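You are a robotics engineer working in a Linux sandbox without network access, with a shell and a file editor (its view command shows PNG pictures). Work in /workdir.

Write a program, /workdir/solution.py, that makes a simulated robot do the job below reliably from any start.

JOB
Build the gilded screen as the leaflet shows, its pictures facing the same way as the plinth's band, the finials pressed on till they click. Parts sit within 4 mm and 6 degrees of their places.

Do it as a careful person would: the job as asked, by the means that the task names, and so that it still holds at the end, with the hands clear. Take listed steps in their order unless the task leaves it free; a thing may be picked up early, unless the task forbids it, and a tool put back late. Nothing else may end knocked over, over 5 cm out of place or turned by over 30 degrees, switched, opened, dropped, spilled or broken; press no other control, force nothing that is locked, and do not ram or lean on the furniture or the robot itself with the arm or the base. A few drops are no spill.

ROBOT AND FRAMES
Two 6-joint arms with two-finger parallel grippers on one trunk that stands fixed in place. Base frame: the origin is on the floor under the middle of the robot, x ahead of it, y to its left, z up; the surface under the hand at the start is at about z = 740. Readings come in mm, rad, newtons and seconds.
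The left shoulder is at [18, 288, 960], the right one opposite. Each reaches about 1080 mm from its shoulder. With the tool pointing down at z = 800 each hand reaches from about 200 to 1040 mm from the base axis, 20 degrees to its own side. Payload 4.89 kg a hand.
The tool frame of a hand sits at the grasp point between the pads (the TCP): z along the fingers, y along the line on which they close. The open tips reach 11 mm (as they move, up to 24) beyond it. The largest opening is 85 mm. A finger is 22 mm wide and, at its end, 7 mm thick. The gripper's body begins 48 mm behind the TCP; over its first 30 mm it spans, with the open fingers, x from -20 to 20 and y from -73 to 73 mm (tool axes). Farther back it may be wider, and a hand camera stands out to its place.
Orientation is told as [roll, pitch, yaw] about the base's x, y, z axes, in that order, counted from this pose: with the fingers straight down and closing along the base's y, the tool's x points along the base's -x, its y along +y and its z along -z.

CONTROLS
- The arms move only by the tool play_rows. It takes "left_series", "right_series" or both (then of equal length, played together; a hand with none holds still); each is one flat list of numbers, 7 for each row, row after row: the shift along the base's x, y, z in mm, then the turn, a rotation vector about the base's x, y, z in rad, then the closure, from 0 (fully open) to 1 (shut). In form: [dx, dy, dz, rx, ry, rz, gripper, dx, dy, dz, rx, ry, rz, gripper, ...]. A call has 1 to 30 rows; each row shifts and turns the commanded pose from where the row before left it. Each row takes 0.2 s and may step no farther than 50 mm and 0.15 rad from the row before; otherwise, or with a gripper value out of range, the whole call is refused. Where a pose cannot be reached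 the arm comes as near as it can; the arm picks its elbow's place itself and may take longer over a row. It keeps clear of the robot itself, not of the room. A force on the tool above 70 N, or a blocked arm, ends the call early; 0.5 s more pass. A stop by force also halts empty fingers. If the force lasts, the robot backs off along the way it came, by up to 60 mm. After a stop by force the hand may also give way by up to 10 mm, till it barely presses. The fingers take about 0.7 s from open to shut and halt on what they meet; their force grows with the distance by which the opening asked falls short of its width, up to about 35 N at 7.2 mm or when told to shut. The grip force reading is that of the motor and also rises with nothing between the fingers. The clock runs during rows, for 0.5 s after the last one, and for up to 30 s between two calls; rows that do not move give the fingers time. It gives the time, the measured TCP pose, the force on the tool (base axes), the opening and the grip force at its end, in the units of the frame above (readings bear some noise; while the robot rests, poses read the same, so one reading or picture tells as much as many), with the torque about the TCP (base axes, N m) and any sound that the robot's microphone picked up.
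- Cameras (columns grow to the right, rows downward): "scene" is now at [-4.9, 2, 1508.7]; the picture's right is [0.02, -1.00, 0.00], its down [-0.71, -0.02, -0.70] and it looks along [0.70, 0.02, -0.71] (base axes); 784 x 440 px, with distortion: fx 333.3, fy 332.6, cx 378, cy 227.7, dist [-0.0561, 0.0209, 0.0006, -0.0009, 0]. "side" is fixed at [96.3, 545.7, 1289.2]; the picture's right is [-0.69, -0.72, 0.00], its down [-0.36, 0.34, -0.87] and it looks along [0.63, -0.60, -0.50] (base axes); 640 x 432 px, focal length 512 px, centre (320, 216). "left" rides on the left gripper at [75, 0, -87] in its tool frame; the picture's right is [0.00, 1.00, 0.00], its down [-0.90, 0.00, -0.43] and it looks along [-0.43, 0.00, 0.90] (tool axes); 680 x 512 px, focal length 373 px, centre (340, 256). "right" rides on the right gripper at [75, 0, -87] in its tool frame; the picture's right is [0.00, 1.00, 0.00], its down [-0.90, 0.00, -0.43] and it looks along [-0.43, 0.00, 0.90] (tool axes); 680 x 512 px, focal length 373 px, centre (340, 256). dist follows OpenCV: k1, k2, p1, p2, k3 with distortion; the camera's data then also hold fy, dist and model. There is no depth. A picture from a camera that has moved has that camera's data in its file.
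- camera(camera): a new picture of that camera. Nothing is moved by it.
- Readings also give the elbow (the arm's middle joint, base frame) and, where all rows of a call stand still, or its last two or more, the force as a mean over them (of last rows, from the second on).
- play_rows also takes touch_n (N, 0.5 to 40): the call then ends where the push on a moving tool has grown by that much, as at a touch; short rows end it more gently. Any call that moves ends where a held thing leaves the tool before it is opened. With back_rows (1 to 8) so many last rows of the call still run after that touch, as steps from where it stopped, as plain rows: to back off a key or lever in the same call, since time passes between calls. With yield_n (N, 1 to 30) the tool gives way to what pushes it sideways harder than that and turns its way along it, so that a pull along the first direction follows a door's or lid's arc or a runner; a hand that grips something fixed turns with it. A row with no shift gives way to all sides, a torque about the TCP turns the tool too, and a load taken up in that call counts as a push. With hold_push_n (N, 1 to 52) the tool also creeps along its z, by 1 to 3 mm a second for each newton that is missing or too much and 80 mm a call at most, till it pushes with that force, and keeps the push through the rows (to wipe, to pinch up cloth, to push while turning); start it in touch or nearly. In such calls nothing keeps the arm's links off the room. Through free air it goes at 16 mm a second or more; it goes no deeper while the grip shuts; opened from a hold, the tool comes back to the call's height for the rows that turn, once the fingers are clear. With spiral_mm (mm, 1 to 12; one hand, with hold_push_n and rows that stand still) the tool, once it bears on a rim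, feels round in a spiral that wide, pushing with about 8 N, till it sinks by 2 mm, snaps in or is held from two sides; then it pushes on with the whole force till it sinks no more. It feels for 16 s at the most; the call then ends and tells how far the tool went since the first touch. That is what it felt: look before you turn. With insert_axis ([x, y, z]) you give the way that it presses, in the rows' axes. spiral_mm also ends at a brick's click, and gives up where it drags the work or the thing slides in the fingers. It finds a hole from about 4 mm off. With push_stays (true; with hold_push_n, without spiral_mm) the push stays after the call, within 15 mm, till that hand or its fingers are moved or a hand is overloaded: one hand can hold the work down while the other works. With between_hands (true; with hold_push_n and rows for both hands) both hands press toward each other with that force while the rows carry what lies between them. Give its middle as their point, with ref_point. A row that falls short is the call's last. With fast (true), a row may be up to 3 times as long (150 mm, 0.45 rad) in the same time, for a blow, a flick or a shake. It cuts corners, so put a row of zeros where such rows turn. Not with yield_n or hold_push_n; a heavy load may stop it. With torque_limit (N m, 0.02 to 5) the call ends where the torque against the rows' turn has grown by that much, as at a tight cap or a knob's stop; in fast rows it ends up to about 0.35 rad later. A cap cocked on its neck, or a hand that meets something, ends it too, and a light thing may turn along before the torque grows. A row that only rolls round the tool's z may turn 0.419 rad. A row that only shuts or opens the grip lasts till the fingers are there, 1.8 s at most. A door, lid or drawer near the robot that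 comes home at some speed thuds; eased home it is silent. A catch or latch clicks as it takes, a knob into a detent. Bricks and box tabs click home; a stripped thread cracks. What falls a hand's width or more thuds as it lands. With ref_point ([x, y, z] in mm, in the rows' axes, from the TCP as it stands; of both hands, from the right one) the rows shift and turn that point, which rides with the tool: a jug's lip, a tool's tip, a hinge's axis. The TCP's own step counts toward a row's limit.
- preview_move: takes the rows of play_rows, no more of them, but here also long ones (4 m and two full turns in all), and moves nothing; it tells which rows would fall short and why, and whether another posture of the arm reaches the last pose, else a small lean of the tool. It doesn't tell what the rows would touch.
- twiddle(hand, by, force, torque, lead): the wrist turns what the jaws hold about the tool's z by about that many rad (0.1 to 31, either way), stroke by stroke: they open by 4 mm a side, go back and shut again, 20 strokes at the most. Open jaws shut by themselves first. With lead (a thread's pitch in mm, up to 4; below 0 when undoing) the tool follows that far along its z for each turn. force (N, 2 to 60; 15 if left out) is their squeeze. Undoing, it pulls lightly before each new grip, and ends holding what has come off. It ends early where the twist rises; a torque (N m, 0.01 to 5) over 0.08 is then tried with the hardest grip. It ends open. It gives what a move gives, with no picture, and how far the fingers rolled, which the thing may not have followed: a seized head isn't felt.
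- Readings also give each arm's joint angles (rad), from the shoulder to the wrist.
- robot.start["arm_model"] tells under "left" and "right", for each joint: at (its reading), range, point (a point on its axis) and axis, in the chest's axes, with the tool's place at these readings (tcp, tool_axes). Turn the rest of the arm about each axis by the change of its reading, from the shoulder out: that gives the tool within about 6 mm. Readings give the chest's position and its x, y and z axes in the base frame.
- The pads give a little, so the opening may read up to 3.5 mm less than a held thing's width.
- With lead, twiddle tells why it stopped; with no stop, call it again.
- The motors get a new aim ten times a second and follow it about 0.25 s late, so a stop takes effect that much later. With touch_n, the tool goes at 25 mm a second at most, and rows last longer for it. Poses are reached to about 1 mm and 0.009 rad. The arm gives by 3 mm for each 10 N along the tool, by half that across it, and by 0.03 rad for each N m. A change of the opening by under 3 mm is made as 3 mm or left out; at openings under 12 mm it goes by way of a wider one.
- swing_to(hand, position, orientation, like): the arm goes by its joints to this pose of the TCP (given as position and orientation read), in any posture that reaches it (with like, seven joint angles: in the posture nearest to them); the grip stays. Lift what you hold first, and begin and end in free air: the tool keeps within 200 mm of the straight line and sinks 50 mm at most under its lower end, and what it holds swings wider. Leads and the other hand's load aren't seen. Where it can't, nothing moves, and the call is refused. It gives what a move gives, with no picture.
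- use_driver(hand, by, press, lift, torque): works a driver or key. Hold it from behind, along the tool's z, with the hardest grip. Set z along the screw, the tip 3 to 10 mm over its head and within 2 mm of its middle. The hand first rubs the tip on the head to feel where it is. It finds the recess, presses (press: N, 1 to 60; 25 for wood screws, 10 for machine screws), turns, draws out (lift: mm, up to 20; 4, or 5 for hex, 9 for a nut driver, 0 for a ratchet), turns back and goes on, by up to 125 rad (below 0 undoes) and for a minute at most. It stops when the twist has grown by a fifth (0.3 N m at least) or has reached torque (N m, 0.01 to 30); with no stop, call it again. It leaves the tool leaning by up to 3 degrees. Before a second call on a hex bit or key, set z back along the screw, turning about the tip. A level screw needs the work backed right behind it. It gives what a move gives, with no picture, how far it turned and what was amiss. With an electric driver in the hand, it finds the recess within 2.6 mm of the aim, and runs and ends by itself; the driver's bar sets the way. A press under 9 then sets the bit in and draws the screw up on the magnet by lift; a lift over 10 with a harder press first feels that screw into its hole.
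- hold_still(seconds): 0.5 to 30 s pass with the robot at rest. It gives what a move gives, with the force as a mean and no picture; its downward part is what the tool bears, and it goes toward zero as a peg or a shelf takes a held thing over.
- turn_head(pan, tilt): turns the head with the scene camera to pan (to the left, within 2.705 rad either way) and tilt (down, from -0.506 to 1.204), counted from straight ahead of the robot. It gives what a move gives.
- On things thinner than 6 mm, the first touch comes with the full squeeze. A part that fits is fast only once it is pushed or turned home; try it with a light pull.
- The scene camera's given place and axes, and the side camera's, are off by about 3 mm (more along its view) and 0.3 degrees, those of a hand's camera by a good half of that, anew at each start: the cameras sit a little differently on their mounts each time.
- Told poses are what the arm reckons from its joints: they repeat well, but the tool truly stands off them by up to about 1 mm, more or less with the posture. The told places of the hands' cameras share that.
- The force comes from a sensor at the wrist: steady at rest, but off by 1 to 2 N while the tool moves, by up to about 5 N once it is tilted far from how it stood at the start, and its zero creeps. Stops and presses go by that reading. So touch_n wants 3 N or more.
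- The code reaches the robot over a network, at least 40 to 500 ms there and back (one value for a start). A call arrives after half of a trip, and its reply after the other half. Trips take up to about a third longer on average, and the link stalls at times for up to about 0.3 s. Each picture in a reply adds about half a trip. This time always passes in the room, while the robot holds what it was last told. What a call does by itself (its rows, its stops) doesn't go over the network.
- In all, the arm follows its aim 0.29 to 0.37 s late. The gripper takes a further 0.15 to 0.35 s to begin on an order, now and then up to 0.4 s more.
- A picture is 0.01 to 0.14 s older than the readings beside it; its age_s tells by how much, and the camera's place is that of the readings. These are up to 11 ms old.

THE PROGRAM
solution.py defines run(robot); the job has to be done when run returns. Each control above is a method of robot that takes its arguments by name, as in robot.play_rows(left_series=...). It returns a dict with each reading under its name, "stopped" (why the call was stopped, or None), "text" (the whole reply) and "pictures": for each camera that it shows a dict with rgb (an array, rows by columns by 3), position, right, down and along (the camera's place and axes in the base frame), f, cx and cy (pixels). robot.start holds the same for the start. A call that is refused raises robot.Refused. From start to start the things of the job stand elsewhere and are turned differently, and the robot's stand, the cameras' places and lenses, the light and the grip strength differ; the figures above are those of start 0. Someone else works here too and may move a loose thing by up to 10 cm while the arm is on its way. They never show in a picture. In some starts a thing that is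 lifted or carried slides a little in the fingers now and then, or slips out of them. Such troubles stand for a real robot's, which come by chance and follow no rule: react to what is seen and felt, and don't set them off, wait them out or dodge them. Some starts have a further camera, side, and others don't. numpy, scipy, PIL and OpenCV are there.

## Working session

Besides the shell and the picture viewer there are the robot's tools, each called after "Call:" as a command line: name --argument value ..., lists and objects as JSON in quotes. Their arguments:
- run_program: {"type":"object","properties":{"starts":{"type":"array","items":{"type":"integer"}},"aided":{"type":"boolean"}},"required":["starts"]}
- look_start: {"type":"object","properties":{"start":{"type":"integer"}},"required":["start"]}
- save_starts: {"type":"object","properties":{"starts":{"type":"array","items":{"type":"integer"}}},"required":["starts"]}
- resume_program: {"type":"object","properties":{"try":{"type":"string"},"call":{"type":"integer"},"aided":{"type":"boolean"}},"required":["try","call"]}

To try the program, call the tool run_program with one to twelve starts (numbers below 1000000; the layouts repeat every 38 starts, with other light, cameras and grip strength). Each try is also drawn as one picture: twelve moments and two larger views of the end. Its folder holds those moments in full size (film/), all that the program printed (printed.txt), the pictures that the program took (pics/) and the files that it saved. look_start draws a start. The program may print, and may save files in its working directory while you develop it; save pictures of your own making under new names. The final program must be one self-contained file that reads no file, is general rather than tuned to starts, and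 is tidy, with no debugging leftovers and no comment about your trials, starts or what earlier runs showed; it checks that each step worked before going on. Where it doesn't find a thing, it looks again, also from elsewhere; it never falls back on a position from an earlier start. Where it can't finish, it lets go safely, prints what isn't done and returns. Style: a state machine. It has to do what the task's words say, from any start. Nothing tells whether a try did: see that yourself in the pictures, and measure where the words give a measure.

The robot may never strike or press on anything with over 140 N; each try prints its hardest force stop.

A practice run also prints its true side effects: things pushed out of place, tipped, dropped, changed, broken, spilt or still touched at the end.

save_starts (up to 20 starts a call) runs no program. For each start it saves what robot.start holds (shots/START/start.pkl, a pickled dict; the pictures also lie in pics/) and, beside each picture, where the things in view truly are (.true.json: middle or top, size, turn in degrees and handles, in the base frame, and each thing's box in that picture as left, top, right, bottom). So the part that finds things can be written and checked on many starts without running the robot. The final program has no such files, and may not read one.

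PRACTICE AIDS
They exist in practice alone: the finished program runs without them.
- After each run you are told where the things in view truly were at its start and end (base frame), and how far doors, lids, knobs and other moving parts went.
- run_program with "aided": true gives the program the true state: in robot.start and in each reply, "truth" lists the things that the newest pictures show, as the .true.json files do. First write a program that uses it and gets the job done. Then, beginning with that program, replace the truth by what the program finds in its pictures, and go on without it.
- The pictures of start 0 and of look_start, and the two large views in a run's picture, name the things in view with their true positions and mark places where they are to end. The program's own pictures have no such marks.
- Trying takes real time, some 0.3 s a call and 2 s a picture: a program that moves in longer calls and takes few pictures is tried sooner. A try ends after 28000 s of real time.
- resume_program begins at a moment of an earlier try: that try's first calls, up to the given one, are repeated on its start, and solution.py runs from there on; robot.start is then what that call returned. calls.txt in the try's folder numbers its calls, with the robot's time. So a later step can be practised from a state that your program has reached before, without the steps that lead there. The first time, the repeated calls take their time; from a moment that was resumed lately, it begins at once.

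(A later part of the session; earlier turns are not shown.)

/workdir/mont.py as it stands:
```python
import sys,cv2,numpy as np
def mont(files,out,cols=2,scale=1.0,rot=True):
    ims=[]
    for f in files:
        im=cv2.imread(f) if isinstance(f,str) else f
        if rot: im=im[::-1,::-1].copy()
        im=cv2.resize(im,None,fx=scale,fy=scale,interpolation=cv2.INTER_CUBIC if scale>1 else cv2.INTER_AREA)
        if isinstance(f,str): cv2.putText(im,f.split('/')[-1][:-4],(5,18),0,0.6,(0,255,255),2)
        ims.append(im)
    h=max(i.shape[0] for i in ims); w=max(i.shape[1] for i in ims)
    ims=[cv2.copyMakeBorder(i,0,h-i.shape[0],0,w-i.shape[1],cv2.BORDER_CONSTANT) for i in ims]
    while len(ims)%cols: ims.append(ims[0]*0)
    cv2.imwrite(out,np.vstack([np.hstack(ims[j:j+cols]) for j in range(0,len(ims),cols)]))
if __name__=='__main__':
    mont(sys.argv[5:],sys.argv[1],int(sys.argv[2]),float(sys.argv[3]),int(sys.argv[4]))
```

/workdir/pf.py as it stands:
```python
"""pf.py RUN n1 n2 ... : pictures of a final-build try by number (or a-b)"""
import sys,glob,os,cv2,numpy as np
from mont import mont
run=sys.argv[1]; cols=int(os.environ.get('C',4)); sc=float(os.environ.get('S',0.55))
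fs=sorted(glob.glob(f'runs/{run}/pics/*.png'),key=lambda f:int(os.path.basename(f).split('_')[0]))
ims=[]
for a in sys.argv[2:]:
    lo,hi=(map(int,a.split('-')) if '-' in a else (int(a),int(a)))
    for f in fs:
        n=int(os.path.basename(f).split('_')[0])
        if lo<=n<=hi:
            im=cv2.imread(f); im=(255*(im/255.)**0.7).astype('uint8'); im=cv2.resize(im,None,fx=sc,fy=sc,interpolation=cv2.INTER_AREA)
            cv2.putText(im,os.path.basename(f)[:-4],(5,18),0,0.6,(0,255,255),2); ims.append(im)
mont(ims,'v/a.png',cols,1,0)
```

Call:
run_program --starts '[218,225,226,227,228,229,230,231,232,233,234,235]'

```text
start 218: the program ran to its end; ended at 2000 s after 680 calls; force stops 0; side effects: none; picture: runs/039_start218/film.png
truly, at the start (base frame, mm): grooved post middle [694.0, 415.0, 848.0], turned -90.0 degrees; grooved post middle [694.0, 360.0, 848.0], turned -90.0 degrees; grooved post middle [694.0, 305.0, 848.0], turned -90.0 degrees; grooved post middle [694.0, 250.0, 848.0], turned -90.0 degrees; short green panel middle [654.0, -290.0, 776.0], turned -90.0 degrees; gilded rail middle [525.0, 461.0, 758.0], turned 86.0 degrees; short green panel middle [599.0, -190.0, 776.0], turned -90.0 degrees; gilded rail middle [766.0, 371.0, 748.0], turned 81.0 degrees; short green panel middle [599.0, -290.0, 776.0], turned -90.0 degrees; gilded rail middle [535.0, 330.0, 760.0], turned -81.0 degrees; lily panel middle [709.0, -290.0, 792.0], turned -90.0 degrees; olive panel middle [654.0, -190.0, 792.0], turned -90.0 degrees; star panel middle [709.0, -190.0, 792.0], turned -90.0 degrees; top beam middle [470.0, 11.0, 761.0], turned 78.0 degrees; sun crest middle [539.0, -290.0, 789.0], turned -90.0 degrees; acorn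 finial middle [477.0, 368.0, 763.0], turned 93.0 degrees
truly, at the end (base frame, mm): grooved post middle [614.0, 14.0, 852.0], turned -90.0 degrees; grooved post middle [614.0, -68.0, 852.0], turned 90.0 degrees; grooved post middle [614.0, 178.0, 852.0], turned -90.0 degrees; grooved post middle [614.0, 96.0, 852.0], turned -90.0 degrees; short green panel middle [613.0, -26.0, 802.0], turned -90.0 degrees; gilded rail middle [614.0, 54.0, 830.0], turned -90.0 degrees; short green panel middle [614.0, 55.0, 802.0], turned -90.0 degrees; gilded rail middle [614.0, 136.0, 830.0], turned -90.0 degrees; short green panel middle [613.0, 137.0, 802.0], turned -90.0 degrees; gilded rail middle [614.0, -26.0, 830.0], turned 90.0 degrees; lily panel middle [614.0, 137.0, 874.0], turned -90.0 degrees; olive panel middle [614.0, 55.0, 874.0], turned -91.0 degrees; star panel middle [613.0, -27.0, 874.0], turned -90.0 degrees; top beam middle [613.0, 54.0, 921.0], turned 90.0 degrees; sun crest middle [613.0, 54.0, 951.0], turned -92.0 degrees; acorn finial middle [614.0, -68.0, 948.0], turned 156.0 degrees
The screen is built.

start 225: the program ran to its end; ended at 1799 s after 673 calls; force stops 0; side effects: none; picture: runs/039_start225/film.png
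truly, at the start (base frame, mm): grooved post middle [694.0, 265.0, 848.0], turned -90.0 degrees; grooved post middle [694.0, 210.0, 848.0], turned -90.0 degrees; grooved post middle [694.0, 155.0, 848.0], turned -90.0 degrees; grooved post middle [694.0, 100.0, 848.0], turned -90.0 degrees; short green panel middle [654.0, -440.0, 776.0], turned -90.0 degrees; gilded rail middle [508.0, 102.0, 760.0], turned 170.0 degrees; short green panel middle [599.0, -340.0, 776.0], turned -90.0 degrees; gilded rail middle [617.0, 115.0, 760.0], turned 94.0 degrees; short green panel middle [599.0, -440.0, 776.0], turned -90.0 degrees; gilded rail middle [733.0, 321.0, 748.0], turned 166.0 degrees; lily panel middle [709.0, -440.0, 792.0], turned -90.0 degrees; olive panel middle [654.0, -340.0, 792.0], turned -90.0 degrees; star panel middle [709.0, -340.0, 792.0], turned -90.0 degrees; top beam middle [459.0, -362.0, 761.0], turned -107.0 degrees; sun crest middle [539.0, -440.0, 789.0], turned -90.0 degrees; acorn finial middle [536.0, -20.0, 762.0], turned 27.0 degrees
truly, at the end (base frame, mm): grooved post middle [614.0, -54.0, 852.0], turned -90.0 degrees; grooved post middle [614.0, 28.0, 852.0], turned -90.0 degrees; grooved post middle [614.0, -136.0, 852.0], turned -90.0 degrees; grooved post middle [614.0, -218.0, 852.0], turned -89.0 degrees; short green panel middle [614.0, -176.0, 802.0], turned -90.0 degrees; gilded rail middle [614.0, -95.0, 830.0], turned -90.0 degrees; short green panel middle [614.0, -96.0, 802.0], turned -90.0 degrees; gilded rail middle [614.0, -178.0, 830.0], turned 90.0 degrees; short green panel middle [613.0, -12.0, 802.0], turned -90.0 degrees; gilded rail middle [614.0, -13.0, 830.0], turned -90.0 degrees; lily panel middle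 [614.0, -14.0, 874.0], turned -90.0 degrees; olive panel middle [614.0, -96.0, 874.0], turned -91.0 degrees; star panel middle [613.0, -176.0, 874.0], turned -90.0 degrees; top beam middle [614.0, -95.0, 921.0], turned -90.0 degrees; sun crest middle [614.0, -96.0, 951.0], turned -91.0 degrees; acorn finial middle [614.0, -54.0, 948.0], turned -154.0 degrees
Looking for the rail again.
The screen is built.

start 226: the program ran to its end; ended at 1976 s after 662 calls; force stops 0; side effects: none; picture: runs/039_start226/film.png
truly, at the start (base frame, mm): grooved post middle [644.0, 265.0, 848.0], turned -90.0 degrees; grooved post middle [644.0, 210.0, 848.0], turned -90.0 degrees; grooved post middle [644.0, 155.0, 848.0], turned -90.0 degrees; grooved post middle [644.0, 100.0, 848.0], turned -90.0 degrees; short green panel middle [604.0, -440.0, 776.0], turned -90.0 degrees; gilded rail middle [718.0, 299.0, 748.0], turned 124.0 degrees; short green panel middle [549.0, -340.0, 776.0], turned -90.0 degrees; gilded rail middle [733.0, 225.0, 748.0], turned -139.0 degrees; short green panel middle [549.0, -440.0, 776.0], turned -90.0 degrees; gilded rail middle [490.0, 171.0, 760.0], turned 83.0 degrees; lily panel middle [659.0, -440.0, 792.0], turned -90.0 degrees; olive panel middle [604.0, -340.0, 792.0], turned -90.0 degrees; star panel middle [659.0, -340.0, 792.0], turned -90.0 degrees; top beam middle [436.0, -26.0, 761.0], turned -93.0 degrees; sun crest middle [489.0, -440.0, 789.0], turned -90.0 degrees; acorn finial middle [423.0, 296.0, 763.0], turned -46.0 degrees
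truly, at the end (base frame, mm): grooved post middle [564.0, -136.0, 852.0], turned -90.0 degrees; grooved post middle [564.0, -54.0, 852.0], turned -90.0 degrees; grooved post middle [564.0, 28.0, 852.0], turned -90.0 degrees; grooved post middle [564.0, -218.0, 852.0], turned -90.0 degrees; short green panel middle [564.0, -176.0, 802.0], turned -90.0 degrees; gilded rail middle [564.0, -12.0, 830.0], turned 91.0 degrees; short green panel middle [564.0, -95.0, 802.0], turned -90.0 degrees; gilded rail middle [564.0, -94.0, 830.0], turned -90.0 degrees; short green panel middle [564.0, -12.0, 802.0], turned -90.0 degrees; gilded rail middle [564.0, -177.0, 830.0], turned 90.0 degrees; lily panel middle [564.0, -13.0, 874.0], turned -90.0 degrees; olive panel middle [564.0, -95.0, 874.0], turned -90.0 degrees; star panel middle [565.0, -176.0, 874.0], turned -90.0 degrees; top beam middle [565.0, -95.0, 921.0], turned 90.0 degrees; sun crest middle [565.0, -96.0, 951.0], turned -90.0 degrees; acorn finial middle [564.0, -136.0, 948.0], turned -153.0 degrees
Looking for the rail again.
The screen is built.

start 227: the program ran to its end; ended at 1824 s after 670 calls; force stops 0; side effects: none; picture: runs/039_start227/film.png
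truly, at the start (base frame, mm): grooved post middle [744.0, 415.0, 848.0], turned -90.0 degrees; grooved post middle [744.0, 360.0, 848.0], turned -90.0 degrees; grooved post middle [744.0, 305.0, 848.0], turned -90.0 degrees; grooved post middle [744.0, 250.0, 848.0], turned -90.0 degrees; short green panel middle [704.0, -290.0, 776.0], turned -90.0 degrees; gilded rail middle [600.0, 483.0, 749.0], turned -1.0 degrees; short green panel middle [649.0, -190.0, 776.0], turned -90.0 degrees; gilded rail middle [831.0, 354.0, 748.0], turned -162.0 degrees; short green panel middle [649.0, -290.0, 776.0], turned -90.0 degrees; gilded rail middle [563.0, 371.0, 760.0], turned -83.0 degrees; lily panel middle [759.0, -290.0, 792.0], turned -90.0 degrees; olive panel middle [704.0, -190.0, 792.0], turned -90.0 degrees; star panel middle [759.0, -190.0, 792.0], turned -90.0 degrees; top beam middle [537.0, 55.0, 761.0], turned -90.0 degrees; sun crest middle [589.0, -290.0, 789.0], turned -90.0 degrees; acorn finial middle [747.0, 167.0, 763.0], turned -115.0 degrees
truly, at the end (base frame, mm): grooved post middle [664.0, 96.0, 852.0], turned -90.0 degrees; grooved post middle [664.0, 14.0, 852.0], turned -89.0 degrees; grooved post middle [664.0, 178.0, 852.0], turned -90.0 degrees; grooved post middle [664.0, -68.0, 852.0], turned -90.0 degrees; short green panel middle [664.0, 54.0, 802.0], turned -90.0 degrees; gilded rail middle [664.0, 137.0, 830.0], turned 90.0 degrees; short green panel middle [664.0, -27.0, 802.0], turned -90.0 degrees; gilded rail middle [664.0, 56.0, 830.0], turned 90.0 degrees; short green panel middle [663.0, 137.0, 802.0], turned -90.0 degrees; gilded rail middle [664.0, -26.0, 830.0], turned 90.0 degrees; lily panel middle [663.0,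 138.0, 874.0], turned -90.0 degrees; olive panel middle [663.0, 55.0, 874.0], turned -90.0 degrees; star panel middle [665.0, -26.0, 874.0], turned -90.0 degrees; top beam middle [664.0, 55.0, 921.0], turned -90.0 degrees; sun crest middle [665.0, 55.0, 951.0], turned -89.0 degrees; acorn finial middle [664.0, 96.0, 948.0], turned -152.0 degrees
Looking for the finial again.
The screen is built.

start 228: the program ran to its end; ended at 1533 s after 628 calls; force stops 0; side effects: none; picture: runs/039_start228/film.png
truly, at the start (base frame, mm): grooved post middle [794.0, 315.0, 848.0], turned -90.0 degrees; grooved post middle [794.0, 260.0, 848.0], turned -90.0 degrees; grooved post middle [794.0, 205.0, 848.0], turned -90.0 degrees; grooved post middle [794.0, 150.0, 848.0], turned -90.0 degrees; short green panel middle [754.0, -390.0, 776.0], turned -90.0 degrees; gilded rail middle [657.0, 160.0, 760.0], turned -162.0 degrees; short green panel middle [699.0, -290.0, 776.0], turned -90.0 degrees; gilded rail middle [659.0, 238.0, 760.0], turned 178.0 degrees; short green panel middle [699.0, -390.0, 776.0], turned -90.0 degrees; gilded rail middle [728.0, 163.0, 760.0], turned -87.0 degrees; lily panel middle [809.0, -390.0, 792.0], turned -90.0 degrees; olive panel middle [754.0, -290.0, 792.0], turned -90.0 degrees; star panel middle [809.0, -290.0, 792.0], turned -90.0 degrees; top beam middle [568.0, -164.0, 761.0], turned -97.0 degrees; sun crest middle [639.0, -390.0, 789.0], turned -90.0 degrees; acorn finial middle [558.0, 330.0, 763.0], turned 111.0 degrees
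truly, at the end (base frame, mm): grooved post middle [714.0, -4.0, 852.0], turned -89.0 degrees; grooved post middle [714.0, -86.0, 852.0], turned -90.0 degrees; grooved post middle [714.0, 78.0, 852.0], turned -90.0 degrees; grooved post middle [715.0, -168.0, 852.0], turned 91.0 degrees; short green panel middle [715.0, -127.0, 802.0], turned -89.0 degrees; gilded rail middle [715.0, -126.0, 830.0], turned 90.0 degrees; short green panel middle [714.0, -45.0, 802.0], turned -90.0 degrees; gilded rail middle [714.0, -45.0, 830.0], turned 90.0 degrees; short green panel middle [714.0, 38.0, 802.0], turned -90.0 degrees; gilded rail middle [715.0, 37.0, 830.0], turned 90.0 degrees; lily panel middle [715.0, 37.0, 874.0], turned -90.0 degrees; olive panel middle [715.0, -45.0, 874.0], turned -90.0 degrees; star panel middle [714.0, -127.0, 874.0], turned -90.0 degrees; top beam middle [714.0, -45.0, 921.0], turned 90.0 degrees; sun crest middle [713.0, -45.0, 951.0], turned -90.0 degrees; acorn finial middle [715.0, -168.0, 948.0], turned 142.0 degrees
The screen is built.

start 229: the program ran to its end; ended at 2121 s after 697 calls; force stops 0; side effects: none; picture: runs/039_start229/film.png
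truly, at the start (base frame, mm): grooved post middle [794.0, 315.0, 848.0], turned -90.0 degrees; grooved post middle [794.0, 260.0, 848.0], turned -90.0 degrees; grooved post middle [794.0, 205.0, 848.0], turned -90.0 degrees; grooved post middle [794.0, 150.0, 848.0], turned -90.0 degrees; short green panel middle [754.0, -390.0, 776.0], turned -90.0 degrees; gilded rail middle [705.0, 367.0, 756.0], turned 134.0 degrees; short green panel middle [699.0, -290.0, 776.0], turned -90.0 degrees; gilded rail middle [882.0, 316.0, 748.0], turned 13.0 degrees; short green panel middle [699.0, -390.0, 776.0], turned -90.0 degrees; gilded rail middle [646.0, 230.0, 760.0], turned -42.0 degrees; lily panel middle [809.0, -390.0, 792.0], turned -90.0 degrees; olive panel middle [754.0, -290.0, 792.0], turned -90.0 degrees; star panel middle [809.0, -290.0, 792.0], turned -90.0 degrees; top beam middle [585.0, -79.0, 761.0], turned 91.0 degrees; sun crest middle [639.0, -390.0, 789.0], turned -90.0 degrees; acorn finial middle [522.0, 190.0, 750.0], turned 143.0 degrees
truly, at the end (base frame, mm): grooved post middle [717.0, -168.0, 852.0], turned -89.0 degrees; grooved post middle [716.0, -86.0, 852.0], turned -90.0 degrees; grooved post middle [716.0, -4.0, 852.0], turned -89.0 degrees; grooved post middle [715.0, 78.0, 852.0], turned -91.0 degrees; short green panel middle [716.0, -128.0, 802.0], turned -89.0 degrees; gilded rail middle [716.0, 37.0, 830.0], turned -90.0 degrees; short green panel middle [716.0, -45.0, 802.0], turned -89.0 degrees; gilded rail middle [716.0, -46.0, 830.0], turned -89.0 degrees; short green panel middle [715.0, 38.0, 802.0], turned -90.0 degrees; gilded rail middle [717.0, -128.0, 830.0], turned 90.0 degrees; lily panel middle [715.0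, 37.0, 874.0], turned -90.0 degrees; olive panel middle [716.0, -46.0, 874.0], turned -90.0 degrees; star panel middle [716.0, -128.0, 874.0], turned -90.0 degrees; top beam middle [716.0, -45.0, 921.0], turned 90.0 degrees; sun crest middle [716.0, -45.0, 951.0], turned -90.0 degrees; acorn finial middle [715.0, 78.0, 948.0], turned 167.0 degrees
Looking for the rail again.
While trying to take the part and lift it: the fingers met something beside the finial.
While trying to take the part and lift it: the fingers met something beside the finial.
The screen is built.

start 230: the program ran to its end; ended at 1807 s after 675 calls; force stops 0; side effects: none; picture: runs/039_start230/film.png
truly, at the start (base frame, mm): grooved post middle [844.0, 415.0, 848.0], turned -90.0 degrees; grooved post middle [844.0, 360.0, 848.0], turned -90.0 degrees; grooved post middle [844.0, 305.0, 848.0], turned -90.0 degrees; grooved post middle [844.0, 250.0, 848.0], turned -90.0 degrees; short green panel middle [804.0, -290.0, 776.0], turned -90.0 degrees; gilded rail middle [710.0, 306.0, 760.0], turned 137.0 degrees; short green panel middle [749.0, -190.0, 776.0], turned -90.0 degrees; gilded rail middle [676.0, 228.0, 760.0], turned 179.0 degrees; short green panel middle [749.0, -290.0, 776.0], turned -90.0 degrees; gilded rail middle [751.0, 466.0, 748.0], turned -180.0 degrees; lily panel middle [859.0, -290.0, 792.0], turned -90.0 degrees; olive panel middle [804.0, -190.0, 792.0], turned -90.0 degrees; star panel middle [859.0, -190.0, 792.0], turned -90.0 degrees; top beam middle [604.0, -10.0, 761.0], turned 86.0 degrees; sun crest middle [689.0, -290.0, 789.0], turned -90.0 degrees; acorn finial middle [575.0, 300.0, 750.0], turned 80.0 degrees
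truly, at the end (base frame, mm): grooved post middle [764.0, 96.0, 852.0], turned -91.0 degrees; grooved post middle [764.0, 14.0, 852.0], turned -89.0 degrees; grooved post middle [764.0, 179.0, 852.0], turned -90.0 degrees; grooved post middle [764.0, -68.0, 852.0], turned 90.0 degrees; short green panel middle [764.0, -26.0, 802.0], turned -90.0 degrees; gilded rail middle [764.0, 56.0, 830.0], turned -90.0 degrees; short green panel middle [763.0, 138.0, 802.0], turned -90.0 degrees; gilded rail middle [764.0, -27.0, 830.0], turned 90.0 degrees; short green panel middle [764.0, 54.0, 802.0], turned -90.0 degrees; gilded rail middle [764.0, 137.0, 830.0], turned 90.0 degrees; lily panel middle [763.0, 137.0, 874.0], turned -90.0 degrees; olive panel middle [763.0, 55.0, 874.0], turned -90.0 degrees; star panel middle [764.0, -27.0, 874.0], turned -90.0 degrees; top beam middle [764.0, 55.0, 921.0], turned 90.0 degrees; sun crest middle [764.0, 55.0, 951.0], turned -90.0 degrees; acorn finial middle [764.0, 96.0, 948.0], turned 64.0 degrees
Looking for the rail again.
Looking for the finial again.
The screen is built.

start 231: the program ran to its end; ended at 1607 s after 649 calls; force stops 0; side effects: none; picture: runs/039_start231/film.png
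truly, at the start (base frame, mm): grooved post middle [794.0, 265.0, 848.0], turned -90.0 degrees; grooved post middle [794.0, 210.0, 848.0], turned -90.0 degrees; grooved post middle [794.0, 155.0, 848.0], turned -90.0 degrees; grooved post middle [794.0, 100.0, 848.0], turned -90.0 degrees; short green panel middle [754.0, -440.0, 776.0], turned -90.0 degrees; gilded rail middle [621.0, 173.0, 760.0], turned 88.0 degrees; short green panel middle [699.0, -340.0, 776.0], turned -90.0 degrees; gilded rail middle [853.0, 157.0, 757.0], turned 47.0 degrees; short green panel middle [699.0, -440.0, 776.0], turned -90.0 degrees; gilded rail middle [890.0, 242.0, 748.0], turned -99.0 degrees; lily panel middle [809.0, -440.0, 792.0], turned -90.0 degrees; olive panel middle [754.0, -340.0, 792.0], turned -90.0 degrees; star panel middle [809.0, -340.0, 792.0], turned -90.0 degrees; top beam middle [587.0, -95.0, 761.0], turned -90.0 degrees; sun crest middle [639.0, -440.0, 789.0], turned -90.0 degrees; acorn finial middle [578.0, 177.0, 762.0], turned -34.0 degrees
truly, at the end (base frame, mm): grooved post middle [714.0, 28.0, 852.0], turned -90.0 degrees; grooved post middle [714.0, -54.0, 852.0], turned -90.0 degrees; grooved post middle [714.0, -136.0, 852.0], turned 90.0 degrees; grooved post middle [714.0, -218.0, 852.0], turned -90.0 degrees; short green panel middle [714.0, -177.0, 802.0], turned -90.0 degrees; gilded rail middle [714.0, -176.0, 830.0], turned -90.0 degrees; short green panel middle [714.0, -95.0, 802.0], turned -90.0 degrees; gilded rail middle [714.0, -12.0, 830.0], turned -90.0 degrees; short green panel middle [714.0, -12.0, 802.0], turned -90.0 degrees; gilded rail middle [714.0, -94.0, 830.0], turned -90.0 degrees; lily panel middle [715.0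, -13.0, 874.0], turned -90.0 degrees; olive panel middle [714.0, -94.0, 874.0], turned -90.0 degrees; star panel middle [714.0, -177.0, 874.0], turned -90.0 degrees; top beam middle [714.0, -94.0, 921.0], turned 90.0 degrees; sun crest middle [714.0, -94.0, 951.0], turned -91.0 degrees; acorn finial middle [714.0, -136.0, 948.0], turned -154.0 degrees
Looking for the finial again.
The screen is built.

start 232: the program ran to its end; ended at 1604 s after 628 calls; force stops 0; side effects: none; picture: runs/039_start232/film.png
truly, at the start (base frame, mm): grooved post middle [794.0, 365.0, 848.0], turned -90.0 degrees; grooved post middle [794.0, 310.0, 848.0], turned -90.0 degrees; grooved post middle [794.0, 255.0, 848.0], turned -90.0 degrees; grooved post middle [794.0, 200.0, 848.0], turned -90.0 degrees; short green panel middle [754.0, -340.0, 776.0], turned -90.0 degrees; gilded rail middle [696.0, 382.0, 760.0], turned -54.0 degrees; short green panel middle [699.0, -240.0, 776.0], turned -90.0 degrees; gilded rail middle [650.0, 308.0, 760.0], turned -149.0 degrees; short green panel middle [699.0, -340.0, 776.0], turned -90.0 degrees; gilded rail middle [871.0, 305.0, 748.0], turned 129.0 degrees; lily panel middle [809.0, -340.0, 792.0], turned -90.0 degrees; olive panel middle [754.0, -240.0, 792.0], turned -90.0 degrees; star panel middle [809.0, -240.0, 792.0], turned -90.0 degrees; top beam middle [530.0, -43.0, 757.0], turned -97.0 degrees; sun crest middle [639.0, -340.0, 789.0], turned -90.0 degrees; acorn finial middle [580.0, 178.0, 763.0], turned 137.0 degrees
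truly, at the end (base frame, mm): grooved post middle [716.0, 46.0, 852.0], turned 90.0 degrees; grooved post middle [717.0, -36.0, 852.0], turned -90.0 degrees; grooved post middle [716.0, 128.0, 852.0], turned -90.0 degrees; grooved post middle [717.0, -118.0, 852.0], turned -91.0 degrees; short green panel middle [717.0, 5.0, 802.0], turned -90.0 degrees; gilded rail middle [717.0, 5.0, 830.0], turned 90.0 degrees; short green panel middle [717.0, -78.0, 802.0], turned -90.0 degrees; gilded rail middle [717.0, -77.0, 830.0], turned 90.0 degrees; short green panel middle [716.0, 88.0, 802.0], turned -90.0 degrees; gilded rail middle [716.0, 87.0, 830.0], turned 90.0 degrees; lily panel middle [717.0, 87.0, 874.0], turned -90.0 degrees; olive panel middle [716.0, 5.0, 874.0], turned -89.0 degrees; star panel middle [718.0, -78.0, 874.0], turned -90.0 degrees; top beam middle [716.0, 5.0, 921.0], turned -90.0 degrees; sun crest middle [716.0, 5.0, 951.0], turned -90.0 degrees; acorn finial middle [717.0, -36.0, 948.0], turned 153.0 degrees
The screen is built.

start 233: the program ran to its end; ended at 2008 s after 725 calls; force stops 0; side effects: none; picture: runs/039_start233/film.png
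truly, at the start (base frame, mm): grooved post middle [694.0, 365.0, 848.0], turned -90.0 degrees; grooved post middle [694.0, 310.0, 848.0], turned -90.0 degrees; grooved post middle [694.0, 255.0, 848.0], turned -90.0 degrees; grooved post middle [694.0, 200.0, 848.0], turned -90.0 degrees; short green panel middle [654.0, -340.0, 776.0], turned -90.0 degrees; gilded rail middle [743.0, 416.0, 757.0], turned 107.0 degrees; short green panel middle [599.0, -240.0, 776.0], turned -90.0 degrees; gilded rail middle [599.0, 232.0, 760.0], turned -49.0 degrees; short green panel middle [599.0, -340.0, 776.0], turned -90.0 degrees; gilded rail middle [522.0, 341.0, 760.0], turned 144.0 degrees; lily panel middle [709.0, -340.0, 792.0], turned -90.0 degrees; olive panel middle [654.0, -240.0, 792.0], turned -90.0 degrees; star panel middle [709.0, -240.0, 792.0], turned -90.0 degrees; top beam middle [447.0, -18.0, 761.0], turned -95.0 degrees; sun crest middle [539.0, -340.0, 789.0], turned -90.0 degrees; acorn finial middle [533.0, 119.0, 762.0], turned 115.0 degrees
truly, at the end (base frame, mm): grooved post middle [614.0, -36.0, 852.0], turned -90.0 degrees; grooved post middle [614.0, 46.0, 852.0], turned -91.0 degrees; grooved post middle [614.0, 128.0, 852.0], turned -90.0 degrees; grooved post middle [614.0, -118.0, 852.0], turned -89.0 degrees; short green panel middle [614.0, -76.0, 802.0], turned -90.0 degrees; gilded rail middle [614.0, 87.0, 830.0], turned -90.0 degrees; short green panel middle [613.0, 6.0, 802.0], turned -90.0 degrees; gilded rail middle [614.0, 5.0, 830.0], turned 90.0 degrees; short green panel middle [614.0, 87.0, 802.0], turned -90.0 degrees; gilded rail middle [614.0, -78.0, 830.0], turned 91.0 degrees; lily panel middle [613.0, 86.0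, 874.0], turned -90.0 degrees; olive panel middle [614.0, 5.0, 874.0], turned -90.0 degrees; star panel middle [614.0, -77.0, 874.0], turned -90.0 degrees; top beam middle [613.0, 5.0, 921.0], turned -90.0 degrees; sun crest middle [613.0, 5.0, 951.0], turned -91.0 degrees; acorn finial middle [614.0, 128.0, 948.0], turned 171.0 degrees
Looking for the beam again.
The screen is built.

start 234: the program ran to its end; ended at 1551 s after 651 calls; force stops 0; side effects: none; picture: runs/039_start234/film.png
truly, at the start (base frame, mm): grooved post middle [744.0, 315.0, 848.0], turned -90.0 degrees; grooved post middle [744.0, 260.0, 848.0], turned -90.0 degrees; grooved post middle [744.0, 205.0, 848.0], turned -90.0 degrees; grooved post middle [744.0, 150.0, 848.0], turned -90.0 degrees; short green panel middle [704.0, -390.0, 776.0], turned -90.0 degrees; gilded rail middle [581.0, 294.0, 760.0], turned -114.0 degrees; short green panel middle [649.0, -290.0, 776.0], turned -90.0 degrees; gilded rail middle [826.0, 330.0, 754.0], turned -10.0 degrees; short green panel middle [649.0, -390.0, 776.0], turned -90.0 degrees; gilded rail middle [664.0, 214.0, 760.0], turned -146.0 degrees; lily panel middle [759.0, -390.0, 792.0], turned -90.0 degrees; olive panel middle [704.0, -290.0, 792.0], turned -90.0 degrees; star panel middle [759.0, -290.0, 792.0], turned -90.0 degrees; top beam middle [472.0, 54.0, 749.0], turned -90.0 degrees; sun crest middle [589.0, -390.0, 789.0], turned -90.0 degrees; acorn finial middle [532.0, 299.0, 762.0], turned 18.0 degrees
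truly, at the end (base frame, mm): grooved post middle [664.0, -86.0, 852.0], turned 89.0 degrees; grooved post middle [664.0, -168.0, 852.0], turned -90.0 degrees; grooved post middle [664.0, -4.0, 852.0], turned -89.0 degrees; grooved post middle [664.0, 78.0, 852.0], turned -90.0 degrees; short green panel middle [664.0, -126.0, 802.0], turned -91.0 degrees; gilded rail middle [664.0, 38.0, 830.0], turned -90.0 degrees; short green panel middle [664.0, -46.0, 802.0], turned -90.0 degrees; gilded rail middle [664.0, -128.0, 830.0], turned -90.0 degrees; short green panel middle [664.0, 37.0, 802.0], turned -90.0 degrees; gilded rail middle [664.0, -44.0, 830.0], turned -90.0 degrees; lily panel middle [664.0, 37.0, 874.0], turned -90.0 degrees; olive panel middle [665.0, -44.0, 874.0], turned -90.0 degrees; star panel middle [664.0, -126.0, 874.0], turned -90.0 degrees; top beam middle [664.0, -45.0, 921.0], turned 90.0 degrees; sun crest middle [664.0, -44.0, 951.0], turned -89.0 degrees; acorn finial middle [664.0, -168.0, 948.0], turned 153.0 degrees
The screen is built.

start 235: the program ran to its end; ended at 2600 s after 924 calls; force stops 0; side effects: none; picture: runs/039_start235/film.png
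truly, at the start (base frame, mm): grooved post middle [794.0, 315.0, 848.0], turned -90.0 degrees; grooved post middle [794.0, 260.0, 848.0], turned -90.0 degrees; grooved post middle [794.0, 205.0, 848.0], turned -90.0 degrees; grooved post middle [794.0, 150.0, 848.0], turned -90.0 degrees; short green panel middle [754.0, -390.0, 776.0], turned -90.0 degrees; gilded rail middle [702.0, 176.0, 760.0], turned 76.0 degrees; short green panel middle [699.0, -290.0, 776.0], turned -90.0 degrees; gilded rail middle [616.0, 178.0, 760.0], turned -1.0 degrees; short green panel middle [699.0, -390.0, 776.0], turned -90.0 degrees; gilded rail middle [878.0, 324.0, 748.0], turned 115.0 degrees; lily panel middle [809.0, -390.0, 792.0], turned -90.0 degrees; olive panel middle [754.0, -290.0, 792.0], turned -90.0 degrees; star panel middle [809.0, -290.0, 792.0], turned -90.0 degrees; top beam middle [572.0, -136.0, 761.0], turned 102.0 degrees; sun crest middle [639.0, -390.0, 789.0], turned -90.0 degrees; acorn finial middle [578.0, 377.0, 750.0], turned 69.0 degrees
truly, at the end (base frame, mm): grooved post middle [714.0, -4.0, 852.0], turned 90.0 degrees; grooved post middle [714.0, -86.0, 852.0], turned -89.0 degrees; grooved post middle [714.0, 78.0, 852.0], turned -90.0 degrees; grooved post middle [715.0, -168.0, 852.0], turned 90.0 degrees; short green panel middle [714.0, -128.0, 802.0], turned -90.0 degrees; gilded rail middle [715.0, -127.0, 830.0], turned -89.0 degrees; short green panel middle [714.0, -45.0, 802.0], turned -90.0 degrees; gilded rail middle [714.0, 37.0, 830.0], turned 91.0 degrees; short green panel middle [714.0, 38.0, 802.0], turned -90.0 degrees; gilded rail middle [714.0, -45.0, 830.0], turned 90.0 degrees; lily panel middle [714.0,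 38.0, 874.0], turned -90.0 degrees; olive panel middle [714.0, -45.0, 874.0], turned -90.0 degrees; star panel middle [715.0, -126.0, 874.0], turned -90.0 degrees; top beam middle [714.0, -44.0, 921.0], turned 90.0 degrees; sun crest middle [640.0, -390.0, 789.0], turned -90.0 degrees; acorn finial middle [714.0, 78.0, 948.0], turned -117.0 degrees
Looking for the finial again.
Looking for the finial again.
Looking for the finial again.
Not done, or not seen in place: finial, crest.
```

```bash
cd /workdir && ls runs/039_start235/pics | grep png | tr '\n' ' ' | tail -c 2200; C=5 S=0.5 python pf.py 039_start235 0-60
```

```text
g 549_left.png 553_left.png 561_left.png 562_right.png 566_left.png 567_right.png 573_left.png 574_right.png 578_right.png 581_right.png 590_right.png 591_left.png 596_right.png 597_left.png 603_right.png 604_left.png 609_left.png 614_left.png 623_left.png 624_right.png 627_left.png 628_right.png 636_left.png 637_right.png 642_left.png 645_left.png 657_left.png 659_left.png 662_right.png 664_right.png 668_left.png 670_left.png 672_left.png 674_left.png 676_left.png 678_left.png 681_left.png 683_left.png 685_left.png 688_right.png 690_right.png 692_right.png 694_right.png 696_right.png 698_right.png 701_right.png 703_right.png 705_right.png 708_scene.png 710_left.png 712_left.png 714_left.png 716_left.png 718_left.png 720_left.png 722_left.png 724_left.png 726_left.png 729_right.png 731_right.png 733_right.png 735_right.png 737_right.png 740_right.png 742_right.png 745_right.png 747_right.png 749_scene.png 751_right.png 754_right.png 762_right.png 763_left.png 766_right.png 767_left.png 774_right.png 775_left.png 779_left.png 781_left.png 784_left.png 786_left.png 788_left.png 790_left.png 794_left.png 796_left.png 798_left.png 802_right.png 804_right.png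 806_right.png 808_right.png 810_right.png 812_right.png 815_right.png 817_right.png 819_right.png 821_scene.png 823_left.png 825_left.png 827_left.png 829_left.png 831_left.png 833_left.png 835_left.png 837_left.png 839_left.png 843_right.png 845_right.png 847_right.png 849_right.png 851_right.png 854_right.png 856_right.png 858_right.png 860_right.png 862_scene.png 864_left.png 867_left.png 869_left.png 872_left.png 874_left.png 878_left.png 880_left.png 883_left.png 885_left.png 887_left.png 889_left.png 893_left.png 896_left.png 900_right.png 902_right.png 904_right.png 906_right.png 909_right.png 912_right.png 914_right.png 916_right.png 919_right.png 922_right.png 924_scene.png 926_left.png 928_left.png 930_left.png 932_left.png 934_left.png 936_left.png 939_left.png 943_left.png 947_left.png 949_left.png 952_right.png 954_right.png 956_right.png 958_right.png 960_right.png 962_right.png 965_right.png 967_right.png 969_scene.png 971_right.png 974_left.png 977_left.png 979_left.png 982_left.png 984_left.png 
```

View /workdir/runs/039_start235/film.png

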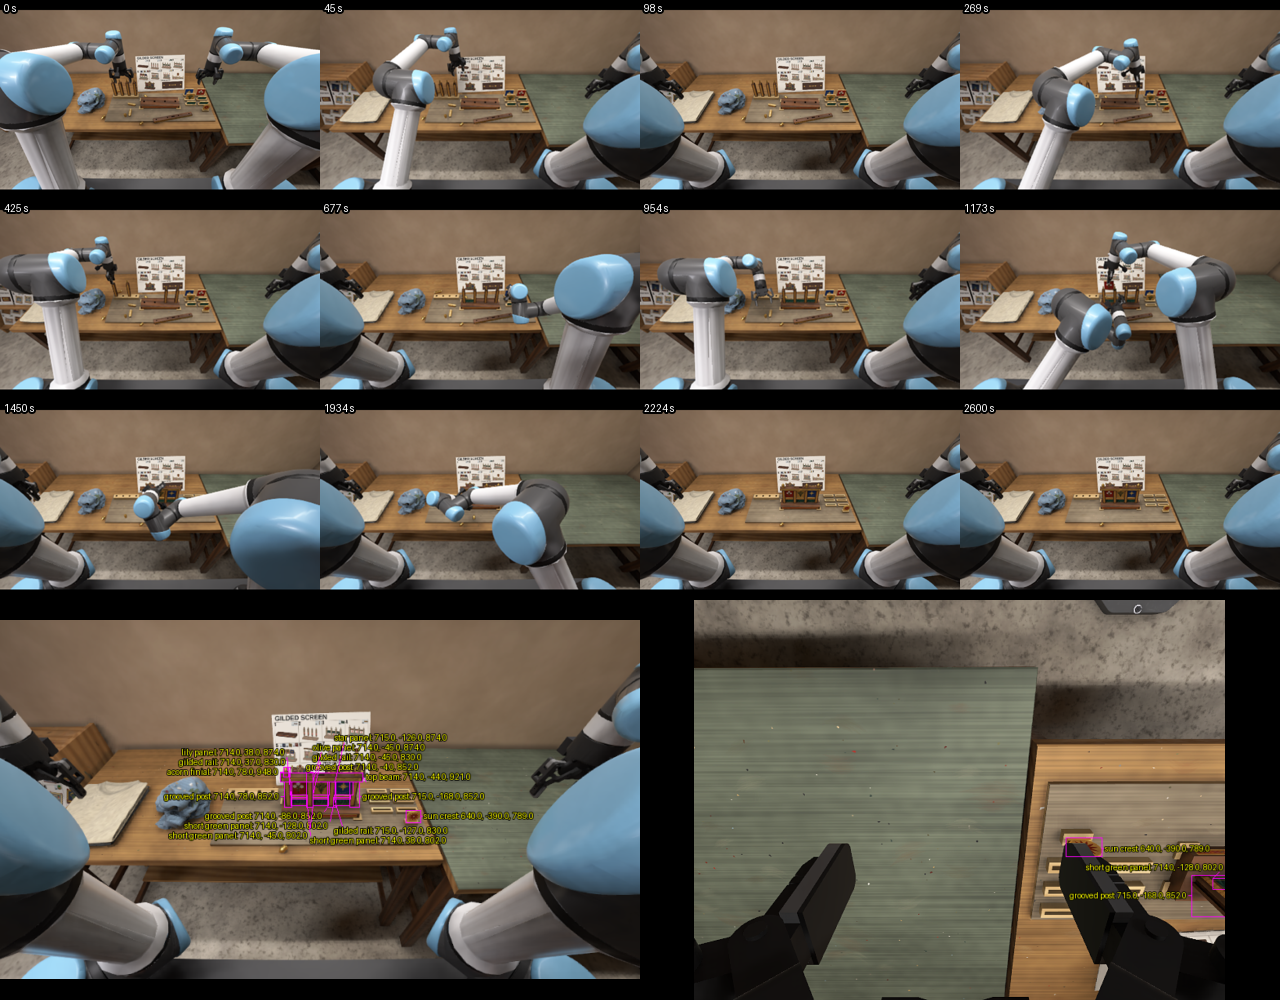

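View /workdir/v/a.png

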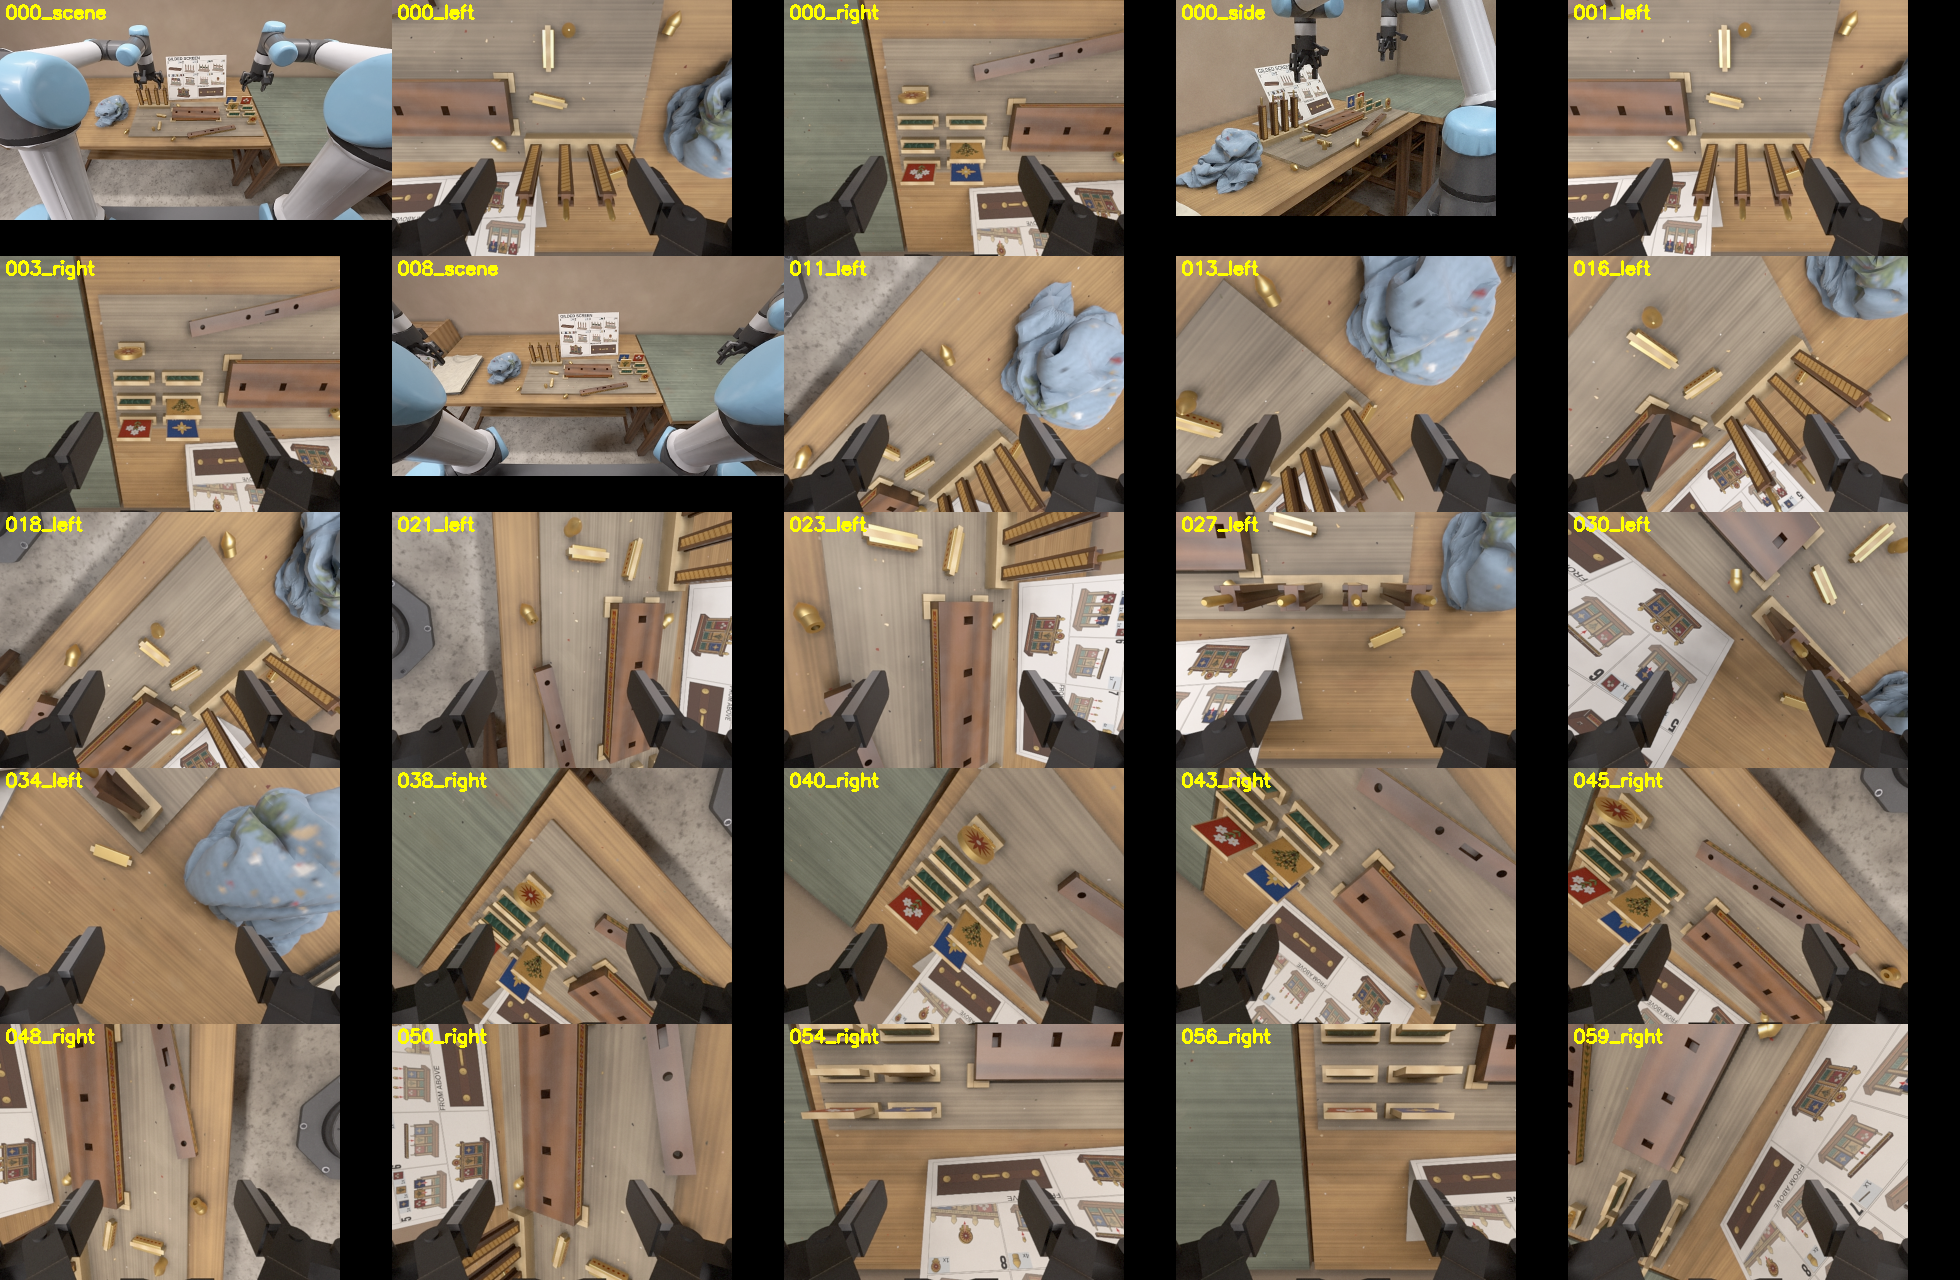

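```bash
cd /workdir && C=6 S=0.45 python pf.py 039_start235 540-581 609-614 642-690 751-754 971-984
```

```text
(no output)
```

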